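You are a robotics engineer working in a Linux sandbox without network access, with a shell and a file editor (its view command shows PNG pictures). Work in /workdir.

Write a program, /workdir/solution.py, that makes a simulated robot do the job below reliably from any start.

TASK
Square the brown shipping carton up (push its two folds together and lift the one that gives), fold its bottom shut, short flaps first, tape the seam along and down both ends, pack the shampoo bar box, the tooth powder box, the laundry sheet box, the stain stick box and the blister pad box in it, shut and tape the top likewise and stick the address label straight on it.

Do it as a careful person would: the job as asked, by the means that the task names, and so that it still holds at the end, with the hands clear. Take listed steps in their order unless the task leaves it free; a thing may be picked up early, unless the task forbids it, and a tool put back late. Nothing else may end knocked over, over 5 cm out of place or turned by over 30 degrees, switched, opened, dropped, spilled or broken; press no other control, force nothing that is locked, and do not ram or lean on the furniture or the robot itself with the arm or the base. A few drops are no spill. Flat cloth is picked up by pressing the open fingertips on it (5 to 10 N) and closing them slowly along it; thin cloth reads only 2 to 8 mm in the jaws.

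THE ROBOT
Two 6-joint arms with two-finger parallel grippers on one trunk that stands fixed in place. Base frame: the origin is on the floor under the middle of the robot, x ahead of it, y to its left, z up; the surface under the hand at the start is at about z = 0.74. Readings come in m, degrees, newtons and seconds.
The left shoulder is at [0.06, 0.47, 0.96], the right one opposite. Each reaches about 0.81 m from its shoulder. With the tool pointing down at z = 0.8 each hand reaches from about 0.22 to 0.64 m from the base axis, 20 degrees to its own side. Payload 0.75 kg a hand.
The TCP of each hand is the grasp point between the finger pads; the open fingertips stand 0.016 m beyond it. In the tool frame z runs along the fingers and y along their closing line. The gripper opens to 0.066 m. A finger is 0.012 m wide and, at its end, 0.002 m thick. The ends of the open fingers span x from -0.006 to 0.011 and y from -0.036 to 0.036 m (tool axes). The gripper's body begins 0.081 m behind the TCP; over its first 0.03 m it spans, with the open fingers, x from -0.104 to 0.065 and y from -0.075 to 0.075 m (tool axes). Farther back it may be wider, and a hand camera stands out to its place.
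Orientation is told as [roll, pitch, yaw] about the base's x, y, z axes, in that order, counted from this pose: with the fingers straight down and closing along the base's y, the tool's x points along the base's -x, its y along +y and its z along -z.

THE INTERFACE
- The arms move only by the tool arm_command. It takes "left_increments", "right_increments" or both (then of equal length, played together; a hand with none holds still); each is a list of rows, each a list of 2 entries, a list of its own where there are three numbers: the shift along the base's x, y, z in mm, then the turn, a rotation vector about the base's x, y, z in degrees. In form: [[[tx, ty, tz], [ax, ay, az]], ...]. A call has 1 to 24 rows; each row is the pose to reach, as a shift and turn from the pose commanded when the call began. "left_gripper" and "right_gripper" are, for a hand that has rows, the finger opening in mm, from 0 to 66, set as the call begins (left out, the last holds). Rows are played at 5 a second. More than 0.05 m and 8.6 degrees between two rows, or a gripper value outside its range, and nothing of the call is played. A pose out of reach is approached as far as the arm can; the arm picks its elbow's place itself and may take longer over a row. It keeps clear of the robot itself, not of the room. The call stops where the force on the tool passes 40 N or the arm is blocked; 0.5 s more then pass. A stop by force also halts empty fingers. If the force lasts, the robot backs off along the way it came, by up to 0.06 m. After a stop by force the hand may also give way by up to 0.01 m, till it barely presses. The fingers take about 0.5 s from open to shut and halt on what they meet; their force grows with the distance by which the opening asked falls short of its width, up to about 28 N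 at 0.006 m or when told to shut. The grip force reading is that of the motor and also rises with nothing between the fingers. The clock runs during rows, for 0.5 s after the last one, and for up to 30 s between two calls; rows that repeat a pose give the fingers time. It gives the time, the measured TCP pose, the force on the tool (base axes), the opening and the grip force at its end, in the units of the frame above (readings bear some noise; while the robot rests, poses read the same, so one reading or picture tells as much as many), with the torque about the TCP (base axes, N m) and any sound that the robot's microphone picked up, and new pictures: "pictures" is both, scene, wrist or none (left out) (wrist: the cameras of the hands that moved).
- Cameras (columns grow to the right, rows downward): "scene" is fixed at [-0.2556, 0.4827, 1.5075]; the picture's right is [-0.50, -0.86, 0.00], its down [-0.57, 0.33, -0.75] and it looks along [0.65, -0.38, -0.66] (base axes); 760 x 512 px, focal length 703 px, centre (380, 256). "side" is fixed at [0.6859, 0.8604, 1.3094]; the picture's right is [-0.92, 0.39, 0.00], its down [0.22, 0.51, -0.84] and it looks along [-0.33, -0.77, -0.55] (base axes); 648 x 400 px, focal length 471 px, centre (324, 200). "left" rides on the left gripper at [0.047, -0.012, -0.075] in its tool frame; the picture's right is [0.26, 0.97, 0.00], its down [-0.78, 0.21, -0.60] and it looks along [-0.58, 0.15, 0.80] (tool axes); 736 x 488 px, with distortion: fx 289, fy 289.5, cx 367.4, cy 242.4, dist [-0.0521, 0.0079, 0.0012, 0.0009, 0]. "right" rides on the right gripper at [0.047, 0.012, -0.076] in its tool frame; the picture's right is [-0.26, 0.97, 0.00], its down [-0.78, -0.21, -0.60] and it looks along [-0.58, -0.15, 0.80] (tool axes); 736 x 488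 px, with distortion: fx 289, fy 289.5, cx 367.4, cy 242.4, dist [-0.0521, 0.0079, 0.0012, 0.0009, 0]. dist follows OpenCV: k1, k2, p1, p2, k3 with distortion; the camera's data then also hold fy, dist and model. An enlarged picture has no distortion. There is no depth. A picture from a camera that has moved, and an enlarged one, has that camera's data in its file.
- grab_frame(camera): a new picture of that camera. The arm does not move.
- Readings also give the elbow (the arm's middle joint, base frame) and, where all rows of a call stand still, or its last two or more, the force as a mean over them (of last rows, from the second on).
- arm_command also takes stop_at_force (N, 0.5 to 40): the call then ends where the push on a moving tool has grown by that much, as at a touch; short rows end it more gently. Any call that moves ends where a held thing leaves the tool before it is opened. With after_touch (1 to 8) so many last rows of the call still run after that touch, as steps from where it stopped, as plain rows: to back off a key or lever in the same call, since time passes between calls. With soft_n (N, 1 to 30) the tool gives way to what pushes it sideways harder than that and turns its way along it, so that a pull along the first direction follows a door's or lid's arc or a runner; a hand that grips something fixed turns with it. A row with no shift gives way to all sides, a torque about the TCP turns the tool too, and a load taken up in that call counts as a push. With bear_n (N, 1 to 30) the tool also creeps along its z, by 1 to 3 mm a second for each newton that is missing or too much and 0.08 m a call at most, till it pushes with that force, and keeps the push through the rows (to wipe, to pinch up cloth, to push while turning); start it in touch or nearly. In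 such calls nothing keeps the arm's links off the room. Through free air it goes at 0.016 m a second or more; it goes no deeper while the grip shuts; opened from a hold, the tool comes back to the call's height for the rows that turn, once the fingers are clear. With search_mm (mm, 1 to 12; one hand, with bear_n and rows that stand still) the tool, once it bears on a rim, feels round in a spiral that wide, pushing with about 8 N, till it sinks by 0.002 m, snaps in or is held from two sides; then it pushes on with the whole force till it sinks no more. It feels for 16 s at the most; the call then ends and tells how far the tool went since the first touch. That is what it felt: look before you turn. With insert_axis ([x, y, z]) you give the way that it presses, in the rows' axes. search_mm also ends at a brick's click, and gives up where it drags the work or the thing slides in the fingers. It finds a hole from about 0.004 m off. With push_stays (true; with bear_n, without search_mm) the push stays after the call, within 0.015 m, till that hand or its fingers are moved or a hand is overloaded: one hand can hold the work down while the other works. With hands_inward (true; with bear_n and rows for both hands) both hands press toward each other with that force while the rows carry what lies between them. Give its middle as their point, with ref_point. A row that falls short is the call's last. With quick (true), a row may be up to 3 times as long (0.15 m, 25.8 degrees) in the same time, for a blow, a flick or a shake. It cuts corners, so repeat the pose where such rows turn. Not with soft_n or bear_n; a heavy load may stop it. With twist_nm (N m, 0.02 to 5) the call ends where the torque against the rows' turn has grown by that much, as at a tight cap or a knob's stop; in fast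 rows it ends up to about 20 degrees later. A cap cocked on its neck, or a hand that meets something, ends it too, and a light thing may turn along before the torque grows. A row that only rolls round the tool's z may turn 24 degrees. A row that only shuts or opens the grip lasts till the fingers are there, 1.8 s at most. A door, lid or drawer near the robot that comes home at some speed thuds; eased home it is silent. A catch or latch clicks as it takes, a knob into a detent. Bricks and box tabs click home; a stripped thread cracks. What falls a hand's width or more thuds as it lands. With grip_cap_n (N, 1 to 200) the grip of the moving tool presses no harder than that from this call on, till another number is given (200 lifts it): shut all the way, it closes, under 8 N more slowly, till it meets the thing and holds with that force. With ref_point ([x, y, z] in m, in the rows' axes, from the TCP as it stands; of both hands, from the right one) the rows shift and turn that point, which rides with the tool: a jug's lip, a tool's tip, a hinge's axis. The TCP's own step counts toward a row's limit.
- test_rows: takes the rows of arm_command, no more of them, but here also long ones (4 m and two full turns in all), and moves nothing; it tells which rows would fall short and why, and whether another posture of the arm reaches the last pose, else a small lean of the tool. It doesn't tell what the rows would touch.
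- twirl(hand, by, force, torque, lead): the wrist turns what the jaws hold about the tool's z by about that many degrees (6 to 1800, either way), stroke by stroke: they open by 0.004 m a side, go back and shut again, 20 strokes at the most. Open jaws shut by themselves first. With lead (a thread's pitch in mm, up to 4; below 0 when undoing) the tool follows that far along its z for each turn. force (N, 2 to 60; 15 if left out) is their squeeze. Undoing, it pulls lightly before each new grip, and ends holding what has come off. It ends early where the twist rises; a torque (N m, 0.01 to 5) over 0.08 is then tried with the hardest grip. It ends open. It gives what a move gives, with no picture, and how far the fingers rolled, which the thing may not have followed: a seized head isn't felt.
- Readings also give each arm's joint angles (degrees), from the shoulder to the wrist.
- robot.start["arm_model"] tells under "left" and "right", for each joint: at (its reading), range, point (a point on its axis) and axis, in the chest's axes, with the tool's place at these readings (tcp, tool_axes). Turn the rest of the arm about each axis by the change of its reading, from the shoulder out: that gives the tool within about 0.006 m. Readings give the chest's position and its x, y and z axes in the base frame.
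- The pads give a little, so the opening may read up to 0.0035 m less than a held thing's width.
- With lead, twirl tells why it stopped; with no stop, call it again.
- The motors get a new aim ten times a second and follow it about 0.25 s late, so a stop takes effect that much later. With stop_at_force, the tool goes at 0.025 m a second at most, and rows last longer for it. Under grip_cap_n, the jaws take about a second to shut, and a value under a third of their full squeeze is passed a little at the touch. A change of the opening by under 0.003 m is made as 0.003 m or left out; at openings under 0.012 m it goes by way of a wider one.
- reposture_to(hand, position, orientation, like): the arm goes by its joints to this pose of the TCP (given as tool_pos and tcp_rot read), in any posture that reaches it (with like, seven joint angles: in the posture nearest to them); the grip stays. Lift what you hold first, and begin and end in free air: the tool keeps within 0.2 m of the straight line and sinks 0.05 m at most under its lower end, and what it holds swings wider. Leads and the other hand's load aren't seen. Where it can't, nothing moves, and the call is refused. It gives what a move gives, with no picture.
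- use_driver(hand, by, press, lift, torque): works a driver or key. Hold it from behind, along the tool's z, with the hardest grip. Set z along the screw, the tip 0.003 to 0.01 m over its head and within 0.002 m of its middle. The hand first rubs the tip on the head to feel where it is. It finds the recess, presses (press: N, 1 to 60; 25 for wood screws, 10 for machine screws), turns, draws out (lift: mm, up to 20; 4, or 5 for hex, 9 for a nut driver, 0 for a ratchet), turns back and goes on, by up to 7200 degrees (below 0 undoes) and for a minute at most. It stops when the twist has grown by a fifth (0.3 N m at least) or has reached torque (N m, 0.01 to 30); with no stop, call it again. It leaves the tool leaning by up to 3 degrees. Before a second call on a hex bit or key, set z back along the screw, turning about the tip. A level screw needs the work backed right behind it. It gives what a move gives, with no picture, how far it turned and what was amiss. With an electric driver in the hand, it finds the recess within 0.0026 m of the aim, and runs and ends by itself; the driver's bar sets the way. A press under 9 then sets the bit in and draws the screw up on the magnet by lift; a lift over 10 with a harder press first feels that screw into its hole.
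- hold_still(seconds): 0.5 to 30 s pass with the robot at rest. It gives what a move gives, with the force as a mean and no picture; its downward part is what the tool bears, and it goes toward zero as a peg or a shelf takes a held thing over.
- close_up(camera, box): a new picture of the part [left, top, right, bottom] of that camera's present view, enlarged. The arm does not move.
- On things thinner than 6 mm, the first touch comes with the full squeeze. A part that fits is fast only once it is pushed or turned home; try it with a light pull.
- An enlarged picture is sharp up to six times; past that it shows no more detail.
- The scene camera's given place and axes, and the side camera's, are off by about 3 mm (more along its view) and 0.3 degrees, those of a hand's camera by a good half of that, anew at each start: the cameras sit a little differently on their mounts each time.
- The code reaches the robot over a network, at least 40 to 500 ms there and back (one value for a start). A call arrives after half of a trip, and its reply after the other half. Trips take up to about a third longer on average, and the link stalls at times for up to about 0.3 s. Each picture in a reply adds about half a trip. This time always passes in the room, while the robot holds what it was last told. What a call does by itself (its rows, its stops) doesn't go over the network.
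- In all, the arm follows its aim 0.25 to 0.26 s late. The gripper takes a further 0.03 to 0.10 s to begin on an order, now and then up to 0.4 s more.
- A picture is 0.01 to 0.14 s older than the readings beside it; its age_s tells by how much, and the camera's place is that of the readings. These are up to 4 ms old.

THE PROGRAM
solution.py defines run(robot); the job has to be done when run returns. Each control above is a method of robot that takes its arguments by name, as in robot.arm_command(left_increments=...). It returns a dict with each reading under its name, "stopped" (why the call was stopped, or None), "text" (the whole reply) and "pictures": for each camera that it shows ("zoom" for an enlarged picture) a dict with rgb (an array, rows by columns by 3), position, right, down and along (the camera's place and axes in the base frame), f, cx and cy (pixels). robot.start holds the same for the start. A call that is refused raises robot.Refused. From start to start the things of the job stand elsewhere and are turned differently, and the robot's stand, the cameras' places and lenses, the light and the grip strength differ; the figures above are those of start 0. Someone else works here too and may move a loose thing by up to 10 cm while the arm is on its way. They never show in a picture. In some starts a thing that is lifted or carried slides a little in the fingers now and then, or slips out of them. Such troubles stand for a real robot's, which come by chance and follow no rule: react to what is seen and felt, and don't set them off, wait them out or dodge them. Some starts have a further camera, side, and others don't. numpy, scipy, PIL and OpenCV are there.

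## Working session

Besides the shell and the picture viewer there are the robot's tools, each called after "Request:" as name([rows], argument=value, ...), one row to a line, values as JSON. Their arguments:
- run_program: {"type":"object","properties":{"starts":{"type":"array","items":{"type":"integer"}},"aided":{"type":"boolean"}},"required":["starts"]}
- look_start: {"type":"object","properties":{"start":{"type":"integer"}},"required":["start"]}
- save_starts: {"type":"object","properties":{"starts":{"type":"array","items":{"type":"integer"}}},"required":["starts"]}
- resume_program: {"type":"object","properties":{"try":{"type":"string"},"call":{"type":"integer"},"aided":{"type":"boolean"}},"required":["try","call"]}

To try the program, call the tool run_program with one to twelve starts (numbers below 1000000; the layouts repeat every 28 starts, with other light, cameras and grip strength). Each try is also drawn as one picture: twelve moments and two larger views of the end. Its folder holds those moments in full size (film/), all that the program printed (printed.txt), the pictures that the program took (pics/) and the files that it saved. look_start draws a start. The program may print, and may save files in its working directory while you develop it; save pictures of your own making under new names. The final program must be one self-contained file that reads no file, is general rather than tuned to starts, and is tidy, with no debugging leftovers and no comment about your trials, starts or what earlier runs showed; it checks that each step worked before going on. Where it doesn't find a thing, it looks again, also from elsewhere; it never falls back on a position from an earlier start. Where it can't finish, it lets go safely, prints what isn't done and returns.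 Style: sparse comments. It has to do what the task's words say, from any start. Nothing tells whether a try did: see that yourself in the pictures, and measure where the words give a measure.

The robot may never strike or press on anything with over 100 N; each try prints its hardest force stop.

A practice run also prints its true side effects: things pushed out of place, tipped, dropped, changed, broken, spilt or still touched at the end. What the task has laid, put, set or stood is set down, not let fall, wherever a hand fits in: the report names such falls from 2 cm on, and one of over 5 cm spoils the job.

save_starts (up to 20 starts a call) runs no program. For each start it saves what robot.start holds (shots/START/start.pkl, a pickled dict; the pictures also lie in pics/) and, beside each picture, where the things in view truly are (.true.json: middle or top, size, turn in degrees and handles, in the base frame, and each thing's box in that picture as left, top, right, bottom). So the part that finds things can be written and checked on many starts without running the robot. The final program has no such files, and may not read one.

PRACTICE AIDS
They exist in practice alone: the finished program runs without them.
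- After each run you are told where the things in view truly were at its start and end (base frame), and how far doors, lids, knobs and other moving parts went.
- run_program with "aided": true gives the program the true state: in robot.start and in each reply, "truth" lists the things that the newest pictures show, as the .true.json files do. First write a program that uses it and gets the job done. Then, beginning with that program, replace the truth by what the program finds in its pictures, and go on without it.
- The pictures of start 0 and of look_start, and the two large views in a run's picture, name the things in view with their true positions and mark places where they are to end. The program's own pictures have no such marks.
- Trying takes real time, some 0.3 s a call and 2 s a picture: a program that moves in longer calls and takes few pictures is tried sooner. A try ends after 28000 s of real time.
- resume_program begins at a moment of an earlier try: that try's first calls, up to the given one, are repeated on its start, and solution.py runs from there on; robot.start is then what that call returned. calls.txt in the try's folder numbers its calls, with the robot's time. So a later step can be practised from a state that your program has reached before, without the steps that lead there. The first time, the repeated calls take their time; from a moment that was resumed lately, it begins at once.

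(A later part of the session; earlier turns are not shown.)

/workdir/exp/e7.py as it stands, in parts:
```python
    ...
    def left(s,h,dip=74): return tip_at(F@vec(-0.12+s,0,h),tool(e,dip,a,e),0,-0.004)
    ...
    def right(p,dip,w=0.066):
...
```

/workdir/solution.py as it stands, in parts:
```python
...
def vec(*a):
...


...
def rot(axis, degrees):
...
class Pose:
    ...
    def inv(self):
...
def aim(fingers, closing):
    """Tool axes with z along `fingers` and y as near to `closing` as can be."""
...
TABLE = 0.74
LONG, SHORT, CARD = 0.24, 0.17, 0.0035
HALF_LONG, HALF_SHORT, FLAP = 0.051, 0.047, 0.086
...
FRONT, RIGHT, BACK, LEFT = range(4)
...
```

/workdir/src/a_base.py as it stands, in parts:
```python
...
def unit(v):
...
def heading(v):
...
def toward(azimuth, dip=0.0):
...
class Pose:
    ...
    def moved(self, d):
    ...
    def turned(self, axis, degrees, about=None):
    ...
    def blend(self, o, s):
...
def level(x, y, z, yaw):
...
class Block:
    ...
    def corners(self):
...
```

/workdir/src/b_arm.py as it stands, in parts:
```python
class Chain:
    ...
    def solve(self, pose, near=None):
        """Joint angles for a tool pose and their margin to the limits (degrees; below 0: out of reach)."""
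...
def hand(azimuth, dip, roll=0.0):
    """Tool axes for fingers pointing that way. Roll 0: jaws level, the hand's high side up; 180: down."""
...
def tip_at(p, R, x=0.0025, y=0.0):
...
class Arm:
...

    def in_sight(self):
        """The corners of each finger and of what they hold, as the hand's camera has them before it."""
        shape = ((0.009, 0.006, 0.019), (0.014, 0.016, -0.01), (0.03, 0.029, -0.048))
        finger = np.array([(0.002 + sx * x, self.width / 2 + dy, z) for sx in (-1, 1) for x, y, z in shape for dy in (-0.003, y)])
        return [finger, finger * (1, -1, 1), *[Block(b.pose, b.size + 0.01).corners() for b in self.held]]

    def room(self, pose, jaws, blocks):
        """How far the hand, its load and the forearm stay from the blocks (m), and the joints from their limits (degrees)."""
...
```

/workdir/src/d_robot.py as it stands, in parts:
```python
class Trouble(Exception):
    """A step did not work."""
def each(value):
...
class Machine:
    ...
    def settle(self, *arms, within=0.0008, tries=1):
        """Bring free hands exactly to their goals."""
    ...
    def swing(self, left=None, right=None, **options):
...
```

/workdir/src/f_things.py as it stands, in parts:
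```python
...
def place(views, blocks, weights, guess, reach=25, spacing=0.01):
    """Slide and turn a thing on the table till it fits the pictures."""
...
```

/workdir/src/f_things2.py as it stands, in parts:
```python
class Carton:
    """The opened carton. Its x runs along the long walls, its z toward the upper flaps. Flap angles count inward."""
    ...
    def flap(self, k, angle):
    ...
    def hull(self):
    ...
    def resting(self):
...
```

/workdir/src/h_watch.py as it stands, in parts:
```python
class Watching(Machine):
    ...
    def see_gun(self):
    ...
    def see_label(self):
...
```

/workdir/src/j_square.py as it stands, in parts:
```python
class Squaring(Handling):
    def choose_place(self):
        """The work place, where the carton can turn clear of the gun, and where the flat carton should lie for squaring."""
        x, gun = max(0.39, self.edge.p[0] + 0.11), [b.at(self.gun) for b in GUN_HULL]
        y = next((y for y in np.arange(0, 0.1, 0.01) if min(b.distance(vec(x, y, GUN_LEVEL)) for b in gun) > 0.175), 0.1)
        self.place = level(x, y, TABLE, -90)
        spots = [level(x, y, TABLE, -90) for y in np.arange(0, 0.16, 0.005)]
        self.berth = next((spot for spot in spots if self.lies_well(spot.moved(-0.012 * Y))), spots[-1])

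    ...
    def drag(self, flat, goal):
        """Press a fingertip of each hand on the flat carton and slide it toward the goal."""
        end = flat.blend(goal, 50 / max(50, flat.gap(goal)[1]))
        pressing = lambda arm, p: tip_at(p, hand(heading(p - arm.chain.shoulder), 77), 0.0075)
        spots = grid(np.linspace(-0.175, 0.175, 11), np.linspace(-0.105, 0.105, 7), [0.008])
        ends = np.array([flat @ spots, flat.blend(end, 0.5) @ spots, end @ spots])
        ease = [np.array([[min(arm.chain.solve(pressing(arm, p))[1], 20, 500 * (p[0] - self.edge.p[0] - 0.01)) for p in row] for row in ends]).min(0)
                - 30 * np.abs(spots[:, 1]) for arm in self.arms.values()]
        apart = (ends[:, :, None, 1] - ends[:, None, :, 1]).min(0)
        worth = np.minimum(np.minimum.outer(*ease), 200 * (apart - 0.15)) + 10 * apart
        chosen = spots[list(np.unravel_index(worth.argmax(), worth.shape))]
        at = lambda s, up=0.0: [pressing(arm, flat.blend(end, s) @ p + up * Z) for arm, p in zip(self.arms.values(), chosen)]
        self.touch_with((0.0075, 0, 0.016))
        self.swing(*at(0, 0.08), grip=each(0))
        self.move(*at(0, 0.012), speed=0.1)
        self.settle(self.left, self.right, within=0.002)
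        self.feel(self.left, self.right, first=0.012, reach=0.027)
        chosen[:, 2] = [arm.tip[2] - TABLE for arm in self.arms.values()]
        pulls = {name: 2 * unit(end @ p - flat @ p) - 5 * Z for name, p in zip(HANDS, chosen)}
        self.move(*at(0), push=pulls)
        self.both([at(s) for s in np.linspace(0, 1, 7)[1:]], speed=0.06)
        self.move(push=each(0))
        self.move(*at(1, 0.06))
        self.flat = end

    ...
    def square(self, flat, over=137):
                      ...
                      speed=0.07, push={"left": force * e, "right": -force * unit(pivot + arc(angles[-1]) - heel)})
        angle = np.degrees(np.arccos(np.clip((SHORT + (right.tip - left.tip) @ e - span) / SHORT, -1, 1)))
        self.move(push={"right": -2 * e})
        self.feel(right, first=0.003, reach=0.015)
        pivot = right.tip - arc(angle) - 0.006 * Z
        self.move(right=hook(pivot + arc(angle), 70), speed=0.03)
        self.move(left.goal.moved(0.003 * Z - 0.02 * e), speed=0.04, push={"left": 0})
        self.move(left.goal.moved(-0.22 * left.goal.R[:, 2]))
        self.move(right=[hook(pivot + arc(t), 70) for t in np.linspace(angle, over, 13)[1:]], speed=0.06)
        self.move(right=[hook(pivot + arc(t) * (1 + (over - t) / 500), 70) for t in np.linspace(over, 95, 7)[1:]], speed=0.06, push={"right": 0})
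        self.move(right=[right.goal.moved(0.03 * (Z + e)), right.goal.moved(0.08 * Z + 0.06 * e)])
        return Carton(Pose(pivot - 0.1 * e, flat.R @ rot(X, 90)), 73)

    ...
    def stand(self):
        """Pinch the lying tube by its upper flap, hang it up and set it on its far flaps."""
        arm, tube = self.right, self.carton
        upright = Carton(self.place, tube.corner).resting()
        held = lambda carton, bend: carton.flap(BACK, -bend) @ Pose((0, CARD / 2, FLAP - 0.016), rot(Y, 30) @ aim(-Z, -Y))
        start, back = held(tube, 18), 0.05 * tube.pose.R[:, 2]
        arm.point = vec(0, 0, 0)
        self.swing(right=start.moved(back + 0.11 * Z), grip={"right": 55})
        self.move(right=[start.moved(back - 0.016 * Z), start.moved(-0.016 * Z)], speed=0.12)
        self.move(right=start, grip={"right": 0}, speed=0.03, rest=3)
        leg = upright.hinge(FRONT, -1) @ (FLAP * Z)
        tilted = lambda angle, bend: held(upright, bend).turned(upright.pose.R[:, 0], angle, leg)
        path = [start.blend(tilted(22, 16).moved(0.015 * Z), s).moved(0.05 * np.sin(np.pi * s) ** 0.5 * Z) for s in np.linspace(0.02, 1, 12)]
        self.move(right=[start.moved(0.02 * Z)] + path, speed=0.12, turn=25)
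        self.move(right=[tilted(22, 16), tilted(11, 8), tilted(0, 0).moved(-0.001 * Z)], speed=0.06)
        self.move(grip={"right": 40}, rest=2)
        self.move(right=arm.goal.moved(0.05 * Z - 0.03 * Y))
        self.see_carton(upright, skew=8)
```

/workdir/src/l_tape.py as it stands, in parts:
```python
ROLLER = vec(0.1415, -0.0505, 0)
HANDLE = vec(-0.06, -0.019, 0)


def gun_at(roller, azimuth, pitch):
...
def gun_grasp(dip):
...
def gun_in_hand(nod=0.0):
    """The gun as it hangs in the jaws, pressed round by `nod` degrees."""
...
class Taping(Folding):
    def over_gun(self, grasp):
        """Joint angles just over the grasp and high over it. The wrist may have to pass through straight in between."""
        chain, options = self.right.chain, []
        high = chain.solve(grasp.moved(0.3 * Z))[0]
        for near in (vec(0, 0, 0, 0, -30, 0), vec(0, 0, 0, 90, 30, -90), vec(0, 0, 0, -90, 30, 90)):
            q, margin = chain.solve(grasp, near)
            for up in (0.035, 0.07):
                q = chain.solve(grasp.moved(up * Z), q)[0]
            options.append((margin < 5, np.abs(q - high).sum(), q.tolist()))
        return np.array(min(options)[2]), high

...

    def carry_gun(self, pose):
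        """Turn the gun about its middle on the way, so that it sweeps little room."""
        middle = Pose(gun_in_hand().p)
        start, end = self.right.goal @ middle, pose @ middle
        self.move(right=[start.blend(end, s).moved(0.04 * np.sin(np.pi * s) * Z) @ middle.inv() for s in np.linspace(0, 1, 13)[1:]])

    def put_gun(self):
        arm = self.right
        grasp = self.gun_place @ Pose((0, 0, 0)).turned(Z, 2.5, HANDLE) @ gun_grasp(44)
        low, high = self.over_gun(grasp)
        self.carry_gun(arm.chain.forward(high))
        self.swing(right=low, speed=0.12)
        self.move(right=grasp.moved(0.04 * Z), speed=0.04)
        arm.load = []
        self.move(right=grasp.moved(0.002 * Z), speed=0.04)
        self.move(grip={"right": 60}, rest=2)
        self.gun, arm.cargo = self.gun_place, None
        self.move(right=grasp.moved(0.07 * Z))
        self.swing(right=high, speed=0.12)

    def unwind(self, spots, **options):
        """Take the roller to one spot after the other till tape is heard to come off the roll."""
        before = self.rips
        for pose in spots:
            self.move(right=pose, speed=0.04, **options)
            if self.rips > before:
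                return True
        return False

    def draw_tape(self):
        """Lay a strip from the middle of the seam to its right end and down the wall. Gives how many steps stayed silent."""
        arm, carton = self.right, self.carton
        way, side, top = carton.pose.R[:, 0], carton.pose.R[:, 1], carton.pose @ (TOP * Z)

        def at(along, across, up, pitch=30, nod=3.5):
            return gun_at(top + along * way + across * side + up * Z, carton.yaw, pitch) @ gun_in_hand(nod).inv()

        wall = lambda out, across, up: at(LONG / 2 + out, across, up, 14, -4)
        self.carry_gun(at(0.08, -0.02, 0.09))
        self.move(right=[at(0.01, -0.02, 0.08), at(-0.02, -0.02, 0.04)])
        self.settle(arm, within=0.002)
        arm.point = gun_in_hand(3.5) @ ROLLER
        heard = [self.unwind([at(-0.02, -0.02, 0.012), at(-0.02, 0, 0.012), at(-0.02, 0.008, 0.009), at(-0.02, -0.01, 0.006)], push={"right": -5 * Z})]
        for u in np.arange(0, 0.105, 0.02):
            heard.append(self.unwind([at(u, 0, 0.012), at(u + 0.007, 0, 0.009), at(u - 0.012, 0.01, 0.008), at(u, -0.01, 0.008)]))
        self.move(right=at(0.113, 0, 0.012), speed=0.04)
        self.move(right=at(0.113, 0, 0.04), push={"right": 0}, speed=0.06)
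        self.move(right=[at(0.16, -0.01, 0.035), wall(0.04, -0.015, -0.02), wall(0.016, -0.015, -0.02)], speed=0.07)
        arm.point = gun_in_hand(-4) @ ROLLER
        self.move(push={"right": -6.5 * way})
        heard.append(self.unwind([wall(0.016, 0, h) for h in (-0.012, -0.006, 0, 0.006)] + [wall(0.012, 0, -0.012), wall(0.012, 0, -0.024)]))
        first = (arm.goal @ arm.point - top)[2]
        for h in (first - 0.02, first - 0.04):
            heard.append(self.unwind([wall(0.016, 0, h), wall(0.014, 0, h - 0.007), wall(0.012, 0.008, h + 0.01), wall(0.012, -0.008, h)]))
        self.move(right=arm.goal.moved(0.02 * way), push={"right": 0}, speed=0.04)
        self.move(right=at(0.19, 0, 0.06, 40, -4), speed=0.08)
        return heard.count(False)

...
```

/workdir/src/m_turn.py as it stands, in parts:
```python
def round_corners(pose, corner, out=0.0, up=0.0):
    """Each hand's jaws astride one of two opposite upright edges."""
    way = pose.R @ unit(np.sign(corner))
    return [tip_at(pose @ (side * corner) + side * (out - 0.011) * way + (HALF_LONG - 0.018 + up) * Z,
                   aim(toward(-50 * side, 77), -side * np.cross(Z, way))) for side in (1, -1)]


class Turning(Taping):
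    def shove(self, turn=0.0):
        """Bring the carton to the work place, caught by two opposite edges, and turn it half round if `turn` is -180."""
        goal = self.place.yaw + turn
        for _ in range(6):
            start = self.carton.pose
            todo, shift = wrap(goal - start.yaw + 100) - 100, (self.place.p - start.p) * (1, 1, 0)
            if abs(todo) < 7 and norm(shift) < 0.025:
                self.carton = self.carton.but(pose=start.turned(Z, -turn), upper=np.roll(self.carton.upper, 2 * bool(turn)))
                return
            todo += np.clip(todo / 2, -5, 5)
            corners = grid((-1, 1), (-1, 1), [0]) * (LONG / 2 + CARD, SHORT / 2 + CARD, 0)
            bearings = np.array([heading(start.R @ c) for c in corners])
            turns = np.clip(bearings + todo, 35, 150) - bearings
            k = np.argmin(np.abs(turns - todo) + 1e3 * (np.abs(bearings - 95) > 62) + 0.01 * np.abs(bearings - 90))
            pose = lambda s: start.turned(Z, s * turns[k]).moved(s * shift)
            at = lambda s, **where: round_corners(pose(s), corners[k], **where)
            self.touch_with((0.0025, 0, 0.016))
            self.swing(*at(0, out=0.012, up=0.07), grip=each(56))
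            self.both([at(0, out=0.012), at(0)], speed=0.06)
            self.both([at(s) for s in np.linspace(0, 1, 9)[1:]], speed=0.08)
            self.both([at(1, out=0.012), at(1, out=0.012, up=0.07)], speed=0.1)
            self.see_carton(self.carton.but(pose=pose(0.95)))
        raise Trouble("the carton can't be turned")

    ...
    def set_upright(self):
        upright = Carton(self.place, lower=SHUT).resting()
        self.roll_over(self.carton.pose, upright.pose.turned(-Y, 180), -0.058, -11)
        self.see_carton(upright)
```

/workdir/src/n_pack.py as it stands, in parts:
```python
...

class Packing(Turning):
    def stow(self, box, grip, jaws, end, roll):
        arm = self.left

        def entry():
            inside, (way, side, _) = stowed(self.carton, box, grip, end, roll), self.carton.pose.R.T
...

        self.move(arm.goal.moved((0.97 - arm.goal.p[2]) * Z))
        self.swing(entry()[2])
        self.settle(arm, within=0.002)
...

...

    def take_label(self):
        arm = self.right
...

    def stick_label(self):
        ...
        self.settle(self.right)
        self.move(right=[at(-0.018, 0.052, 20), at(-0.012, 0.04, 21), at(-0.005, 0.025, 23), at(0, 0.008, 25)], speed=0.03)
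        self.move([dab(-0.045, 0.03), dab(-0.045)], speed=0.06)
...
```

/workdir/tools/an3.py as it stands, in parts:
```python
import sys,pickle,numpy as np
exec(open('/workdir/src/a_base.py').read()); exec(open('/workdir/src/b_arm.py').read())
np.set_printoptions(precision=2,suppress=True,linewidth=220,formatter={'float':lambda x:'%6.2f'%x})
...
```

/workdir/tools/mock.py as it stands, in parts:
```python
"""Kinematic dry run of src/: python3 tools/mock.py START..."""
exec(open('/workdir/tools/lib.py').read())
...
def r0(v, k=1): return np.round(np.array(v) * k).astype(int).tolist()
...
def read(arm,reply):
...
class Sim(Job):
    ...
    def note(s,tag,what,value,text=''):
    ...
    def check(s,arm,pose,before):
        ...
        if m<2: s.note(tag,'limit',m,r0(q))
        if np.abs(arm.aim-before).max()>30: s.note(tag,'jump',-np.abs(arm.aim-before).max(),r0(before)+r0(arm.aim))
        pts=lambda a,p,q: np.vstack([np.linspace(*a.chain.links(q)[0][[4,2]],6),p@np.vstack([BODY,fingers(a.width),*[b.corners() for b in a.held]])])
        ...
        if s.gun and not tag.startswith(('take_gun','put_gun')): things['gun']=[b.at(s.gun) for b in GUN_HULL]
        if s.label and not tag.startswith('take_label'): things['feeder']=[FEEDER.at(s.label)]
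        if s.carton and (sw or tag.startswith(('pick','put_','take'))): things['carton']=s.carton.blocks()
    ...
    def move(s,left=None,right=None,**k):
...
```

```bash
cd /workdir && python - <<'E'
def sub(p,*pairs):
    s=open(p).read()
    for a,b in zip(pairs[::2],pairs[1::2]):
        assert a in s,(p,a)
        s=s.replace(a,b)
    open(p,'w').write(s)
open('/workdir/tools/sub.py','w').write('''def sub(p,*pairs):
    p='/workdir/'+p; s=open(p).read()
    for a,b in zip(pairs[::2],pairs[1::2]):
        assert s.count(a)==1,(p,s.count(a),a)
        s=s.replace(a,b)
    open(p,'w').write(s)
def between(p,a,b,new):
    p='/workdir/'+p; s=open(p).read(); i=s.index(a); j=s.index(b,i) if b else len(s)
    open(p,'w').write(s[:i]+new+s[j:])
''')
exec(open('/workdir/tools/sub.py').read())
sub('src/b_arm.py','''    def in_sight(self):''','''    def ease(self, poses):
        """The least margin of these poses to the joints' limits and to a straight wrist (degrees)."""
        return min(min(margin, q[4] - 6) for q, margin in map(self.chain.solve, poses))

    def drawn_in(self, pose):
        """The pose, brought toward the shoulder as far as it takes to reach it."""
        way = unit((self.chain.shoulder - pose.p) * (1, 1, 0))
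        return next((p for p in (pose.moved(d * way) for d in np.arange(0, 0.2, 0.01)) if self.chain.solve(p)[1] > 4), pose)

    def in_sight(self):''')
between('src/l_tape.py','    def over_gun(','    def carry_gun(','''    def gun_lift(self, gun):
        """The hand's way from the handle up. The gun tips on its nose and turns in the jaws till its tail meets the palm."""
        def tipped(s, dip):
            pose = gun.turned(gun.R[:, 1], 40 * s, gun @ NOSE)
            return pose @ gun_grasp(dip + s * (28 - dip)).blend(gun_in_hand().inv(), 0) .moved(s * (gun_in_hand().inv().p - gun_grasp(28).p))

        paths = [[tipped(s, dip) for s in np.linspace(0, 1, 7)] for dip in range(68, 93, 4)]
        return next((path for path in paths if self.right.ease(path) > 8), paths[-1]) + [(gun @ gun_grasp(50)).moved(0.3 * Z)]

    def take_gun(self):
        arm = self.right
        self.see_gun()
        gun, (grasp, *lift, high) = self.gun, self.gun_lift(self.gun)
        arm.point = vec(0, 0, 0)
        self.swing(right=grasp.moved(0.08 * Z), grip={"right": 60})
        self.move(right=grasp.moved(0.045 * Z))
        self.settle(arm)
        self.move(right=grasp, speed=0.05)
        self.move(grip={"right": 0}, rest=3)
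        if not 0.012 < arm.width < 0.03:
            raise Trouble("the jaws missed the gun's handle")
        self.gun_place, self.gun, held = self.gun_place or gun, None, gun_in_hand()
        arm.load, arm.point, arm.cargo = [(-1.8 * Z, vec(0, 0, 0))], held @ ROLLER, "gun"
        self.move(right=lift, speed=0.08)
        arm.load = [(-3.4 * Z, held @ vec(0.02, 0, 0))]
        self.move(right=high, speed=0.1)

''')
between('src/l_tape.py','    def put_gun(','    def unwind(','''    def put_gun(self):
        arm = self.right
        grasp, *lift, high = self.gun_lift(self.gun_place.turned(Z, 2.5, self.gun_place @ HANDLE))
        self.carry_gun(high)
        self.move(right=lift[-1].moved(0.01 * Z), speed=0.1)
        self.settle(arm, within=0.002)
        arm.load = [(-1.8 * Z, vec(0, 0, 0))]
        self.move(right=lift[::-1], speed=0.06)
        arm.load = []
        self.move(right=grasp.moved(0.001 * Z), speed=0.04)
        self.move(grip={"right": 60}, rest=2)
        self.gun, arm.cargo = self.gun_place, None
        self.move(right=grasp.moved(0.08 * Z))

''')
sub('src/l_tape.py','HANDLE = vec(-0.06, -0.019, 0)\n','HANDLE = vec(-0.06, -0.019, 0)\nNOSE = vec(0.15, -0.05, -0.029)\n',
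'''            pose = gun.turned(gun.R[:, 1], 40 * s, gun @ NOSE)
            return pose @ gun_grasp(dip + s * (28 - dip)).blend(gun_in_hand().inv(), 0) .moved(s * (gun_in_hand().inv().p - gun_grasp(28).p))
''','''            return gun.turned(gun.R[:, 1], 42 * s, gun @ NOSE) @ gun_grasp(dip).blend(gun_in_hand().inv(), s)
''',
'''        wall = lambda out, across, up: at(LONG / 2 + out, across, up, 14, -4)
''','''        feeder = [FEEDER.at(self.label)]
        steep = next((pitch for pitch in range(14, 24, 2) if arm.room(at(0.14, 0, -0.065, pitch, -4), 0.02, feeder)[0] > 0.008), 24)
        wall = lambda out, across, up: at(LONG / 2 + out, across, up, steep, -4)
''')
sub('src/j_square.py','''        x, gun = max(0.39, self.edge.p[0] + 0.11), [b.at(self.gun) for b in GUN_HULL]''','''        x, gun = max(0.37, self.edge.p[0] + 0.102), [b.at(self.gun) for b in GUN_HULL]''',
'GUN_LEVEL)) for b in gun) > 0.175)','GUN_LEVEL)) for b in gun) > 0.168)',
'''        ease = [np.array([[min(arm.chain.solve(pressing(arm, p))[1], 20, 500 * (p[0] - self.edge.p[0] - 0.01)) for p in row] for row in ends]).min(0)
''','''        ease = [np.array([min(arm.ease([pressing(arm, p) for p in way]), 20, 500 * (way[:, 0].min() - max(self.edge.p[0] + 0.01, 0.27))) for way in ends.swapaxes(0, 1)])
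''',
'''        self.move(right=[hook(pivot + arc(t), 70) for t in np.linspace(angle, over, 13)[1:]], speed=0.06)
        self.move(right=[hook(pivot + arc(t) * (1 + (over - t) / 500), 70) for t in np.linspace(over, 95, 7)[1:]], speed=0.06, push={"right": 0})
''','''        bent = lambda t, slack=0.0: hook(pivot + arc(t) * (1 + slack), np.interp(t, [100, over], [70, 62]))
        self.move(right=[bent(t) for t in np.linspace(angle, over, 13)[1:]], speed=0.06)
        self.move(right=[bent(t, (over - t) / 500) for t in np.linspace(over, 95, 7)[1:]], speed=0.06, push={"right": 0})
''',
'''        held = lambda carton, bend: carton.flap(BACK, -bend) @ Pose((0, CARD / 2, FLAP - 0.016), rot(Y, 30) @ aim(-Z, -Y))
''','''        pinches = [Pose((along, CARD / 2, FLAP - 0.016), rot(Y, lean) @ aim(-Z, -Y)) for along, lean in ((0, 30), (0, 40), (0.015, 45), (0.03, 50))]
        pinch = next((p for p in pinches if arm.ease([upright.flap(BACK, 0) @ p]) > 3), pinches[-1])
        held = lambda carton, bend: carton.flap(BACK, -bend) @ pinch
''',
'''        self.move(right=arm.goal.moved(0.05 * Z - 0.03 * Y))
''','''        self.move(right=arm.goal.moved(0.04 * Z - 0.05 * Y))
''')
sub('src/m_turn.py','def round_corners(pose, corner, out=0.0, up=0.0):','def round_corners(pose, corner, dip, out=0.0, up=0.0):','toward(-50 * side, 77)','toward(-50 * side, dip)',
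'''            at = lambda s, **where: round_corners(pose(s), corners[k], **where)
''','''            reached = lambda dip: all(arm.ease(way) > 3 for arm, way in zip(self.arms.values(), zip(*[round_corners(pose(s), corners[k], dip, 0.012, 0.04) for s in (0, 1)])))
            dip = next(filter(reached, (77, 73, 69, 65)), 61)
            at = lambda s, **where: round_corners(pose(s), corners[k], dip, **where)
''','self.swing(*at(0, out=0.012, up=0.07), grip=each(56))','self.swing(*at(0, out=0.012, up=0.05), grip=each(56))','at(1, out=0.012, up=0.07)]','at(1, out=0.012, up=0.05)]',
'''        upright = Carton(self.place, lower=SHUT).resting()
''','''        self.place = level(max(0.38, self.edge.p[0] + 0.07), max(0.02, self.place.p[1]), TABLE, -90)
        upright = Carton(self.place, lower=SHUT).resting()
''')
sub('src/n_pack.py','self.move(arm.goal.moved((0.97 - arm.goal.p[2]) * Z))','self.move(arm.drawn_in(arm.goal.moved((0.97 - arm.goal.p[2]) * Z)))')
between('src/n_pack.py','    def take_label(','        self.move(right=[at(-0.018, 0.052, 20)','''    def take_label(self, spot):
        """Pinch the label's free end and peel it off. Gives the hand's turn against the label."""
        arm, best = self.right, None
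        self.see_label()
        way, blocks = self.label.R[:, 0], [b.at(self.gun) for b in GUN_HULL] + [self.carton.hull()]
        for turn in [rot(Z, yaw) @ hand(0, 0, roll) for yaw in range(-40, 41, 10) for roll in (90, -90)]:
            grasp = self.label @ by_label(turn, 20)
            poses = [grasp, grasp.moved(-0.035 * way), grasp.moved(0.1 * Z - 0.035 * way), spot @ by_label(turn, 25, 0.07), spot @ by_label(turn, 20, 0, 0.1)]
            worth = min(arm.ease(poses), 15, *(1000 * arm.room(p, 0.03, blocks)[0] for p in poses[:2])) - 0.1 * abs(heading(turn[:, 2]))
            if not best or worth > best[0]:
                best = worth, turn, grasp
        _, turn, grasp = best
        arm.point = vec(0.0025, 0, 0.016)
        self.swing(right=grasp.moved(0.1 * Z - 0.035 * way), grip={"right": 30})
        self.move(right=grasp.moved(-0.035 * way))
        self.settle(arm, tries=2)
        self.move(right=grasp, speed=0.04)
        self.move(grip={"right": 0}, rest=4)
        self.move(right=[grasp.moved(0.015 * Z - 0.01 * way), grasp.moved(0.05 * Z - 0.03 * way)], speed=0.035)
        self.move(right=grasp.moved(0.12 * Z - 0.03 * way), speed=0.06)
        return turn

    def stick_label(self):
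        """Lay the label beside the tape, far end first, and dab it down."""
        spot = self.carton.pose @ level(0, -0.04, TOP, 180)
        turn = self.take_label(spot)
        at = lambda back, up, dip: spot @ by_label(turn, dip, back, up)
        dab = lambda u, up=0.0: spot @ tip_at(vec(-u, 0, up), hand(180, 47, 180), -0.0025)
        self.left.point = vec(-0.0025, 0, 0.016)
        self.swing(dab(-0.1, 0.07), at(-0.018, 0.1, 20), grip={"left": 50}, speed=0.12)
        self.settle(self.right)
''')
sub('src/n_pack.py','''class Packing(''','''def by_label(turn, dip, back=0.0, up=0.0):
    """The hand at the label's near end, in the label's frame."""
    return tip_at(vec(-0.039 - back, 0, up), rot(Y, dip) @ turn)


class Packing(''')
sub('tools/mock.py','''        if np.abs(arm.aim-before)''','''        if q[4]<6: s.note(tag,'straight',q[4],r0(q))
        if np.abs(arm.aim-before)''','''        if s.label and not''','''        if s.label and not''')
E
cat > tools/mockall.sh <<'E'
#!/bin/bash
cd /workdir; export OMP_NUM_THREADS=1 OPENBLAS_NUM_THREADS=1
(python tools/mock.py $(seq 0 2 27) > /tmp/a.txt 2>&1 &  python tools/mock.py $(seq 1 2 27) > /tmp/b.txt 2>&1; wait); cat /tmp/a.txt /tmp/b.txt | sed -e 's/| calls.*//' -e 's/roll_over:[0-9]*r gun 4;\?//g' | grep -v '^ *$' | cut -c1-${1:-500}
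E
chmod +x tools/mockall.sh; tools/mockall.sh
```

```text
== 0 place [38, 2] berth [37, 0] l:sh l:to drag[-7, 0]/8 
== 2 place [38, 2] berth [37, 6] l:la l:st drag[2, 5]/0 
== 4 place [38, 2] berth [37, 0] l:sh l:bl drag[-8, 3]/0 
== 6 place [38, 2] berth [37, 0] l:sh l:la drag[-9, 7]/24 
== 8 place [38, 2] berth [37, 4] l:st drag[-4, -3]/22 
== 10 place [38, 4] berth [37, 13] drag[-8, 1]/0 
    fold_short:5l limit 2
== 12 place [38, 2] berth [41, 0] l:la l:st drag[-5, -1]/1 
== 14 place [38, 2] berth [37, 2] l:sh nudge la l:la drag[0, 4]/3 
    nudge:11l straight 4; nudge:12l straight 4;   
== 16 place [38, 2] berth [37, 8] l:sh drag[-4, -5]/-11 
== 18 place [38, 2] berth [37, 0] drag[-5, 7]/-25 
== 20 place [38, 2] berth [37, 4] l:sh l:st drag[-9, -3]/-10 
    stick_label:14r limit -4
== 22 place [38, 2] berth [37, 0] l:la l:st drag[-4, 4]/-3 
== 24 place [38, 2] berth [37, 0] l:to r:bl l:bl drag[-3, 3]/0 
== 26 place [38, 2] berth [37, 10] l:la drag[-4, 4]/5 
    drag:16r gun -2; drag:19r gun -2;   
== 1 place [38, 2] berth [37, 0] l:sh l:bl drag[4, 9]/-5 
    take_label:14r gun 0; take_label:16r gun 0; take_label:17r gun 2; take_label:18r gun -1; stick_label:14r limit -6; see_carton:2r limit -0
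== 3 place [38, 2] berth [37, 0] l:sh l:st nudge bl l:bl drag[-8, 3]/0 
    nudge:11l straight 4; nudge:12l straight 5
== 5 place [38, 2] berth [37, 0] l:to l:st l:bl drag[1, 5]/2 
== 7 place [38, 2] berth [37, 0] drag[-4, -5]/-99 drag[-2, -3]/-49 
== 9 place [38, 2] berth [40, 2] l:bl drag[-4, 2]/3 
    shove:19r limit 2
== 11 place [38, 2] berth [41, 4] l:bl drag[-10, -2]/0 
== 13 place [38, 2] berth [37, 0] l:sh l:to l:st r:bl l:bl drag[-7, 21]/-30 
    take_label:13r limit -1; take_label:14r limit -2; take_label:14r gun -25; take_label:16r limit -2; take_label:16r gun -25; take_label:17r limit -1; take_label:17r gun -22; take_label:18r limit -2; take_label:18r gun -18; take_label:19r limit -2
== 15 place [38, 3] berth [37, 10] l:st l:bl drag[-7, -4]/0 
== 17 place [38, 2] berth [37, 0] l:bl drag[8, 2]/0 
== 19 place [43, 2] berth [46, 4] l:la l:st drag[-4, -7]/-2 
    stand:15r straight -60; stand:16r straight -73; stand:17r straight -73; stand:18r straight -76; see_carton:2r straight -72; shut_long:5l limit -0; shut_long:6l limit -4; shut_long:7l limit -1; take_gun:14r limit 2; draw_tape:28r limit 0; put_gun:4r limit 1; put_gun:7r limit 2; stow:10l limit 1
== 21 place [38, 3] berth [41, 11] nudge bl l:bl 
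    nudge:11l straight 2; nudge:11l jump -30; nudge:12l straight 3; stand:15r jump -42; stow:10l limit 1
== 23 place [38, 2] berth [37, 0] l:sh drag[-12, -6]/0 
== 25 place [38, 2] berth [37, 4] l:st drag[-8, -2]/0 
== 27 place [38, 3] berth [37, 12] l:la drag[-2, 4]/22 
```

```bash
cd /workdir; ls; wc -l src/*.py exp/dev.py; cat build.sh; ls tools
```

```text
__pycache__
build.sh
exp
old
pics
runs
shots
solution.py
src
start0
tools
view
   128 src/a_base.py
   178 src/b_arm.py
    84 src/c_cam.py
   117 src/d_robot.py
   142 src/e_fit.py
   136 src/f_things.py
    58 src/f_things2.py
    66 src/g_calib.py
   120 src/h_watch.py
   142 src/i_boxes.py
   132 src/j_square.py
    82 src/k_fold.py
   117 src/l_tape.py
    63 src/m_turn.py
    89 src/n_pack.py
    47 src/o_job.py
   166 exp/dev.py
  1867 total
#!/bin/bash
# usage: build.sh exp/file.py  (dev build)
cd /workdir; for f in src/*.py exp/dev.py "$@"; do cat $f; echo; echo; done > solution.py; python3 -m py_compile solution.py
an1.py
an2.py
an3.py
an4.py
an5.py
an6.py
an7.py
ckpt.py
colstat.py
colstat2.py
d_cal.py
d_close.py
d_fork.py
d_fork2.py
d_fork3.py
d_gun.py
d_gun2.py
d_gun3.py
d_pick.py
d_slot.py
d_stand.py
d_tape.py
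d_tape2.py
d_twist.py
felt.py
last.sh
layouts.py
layouts2.py
layouts3.py
lg.sh
lib.py
maps.py
mkworld.py
mock.py
mockall.sh
mont.py
pics.py
rect.py
servo2.py
st.sh
stiff.py
sub.py
t_cal.py
t_find.py
t_ik.py
tri.py
world.json
zm.sh
```

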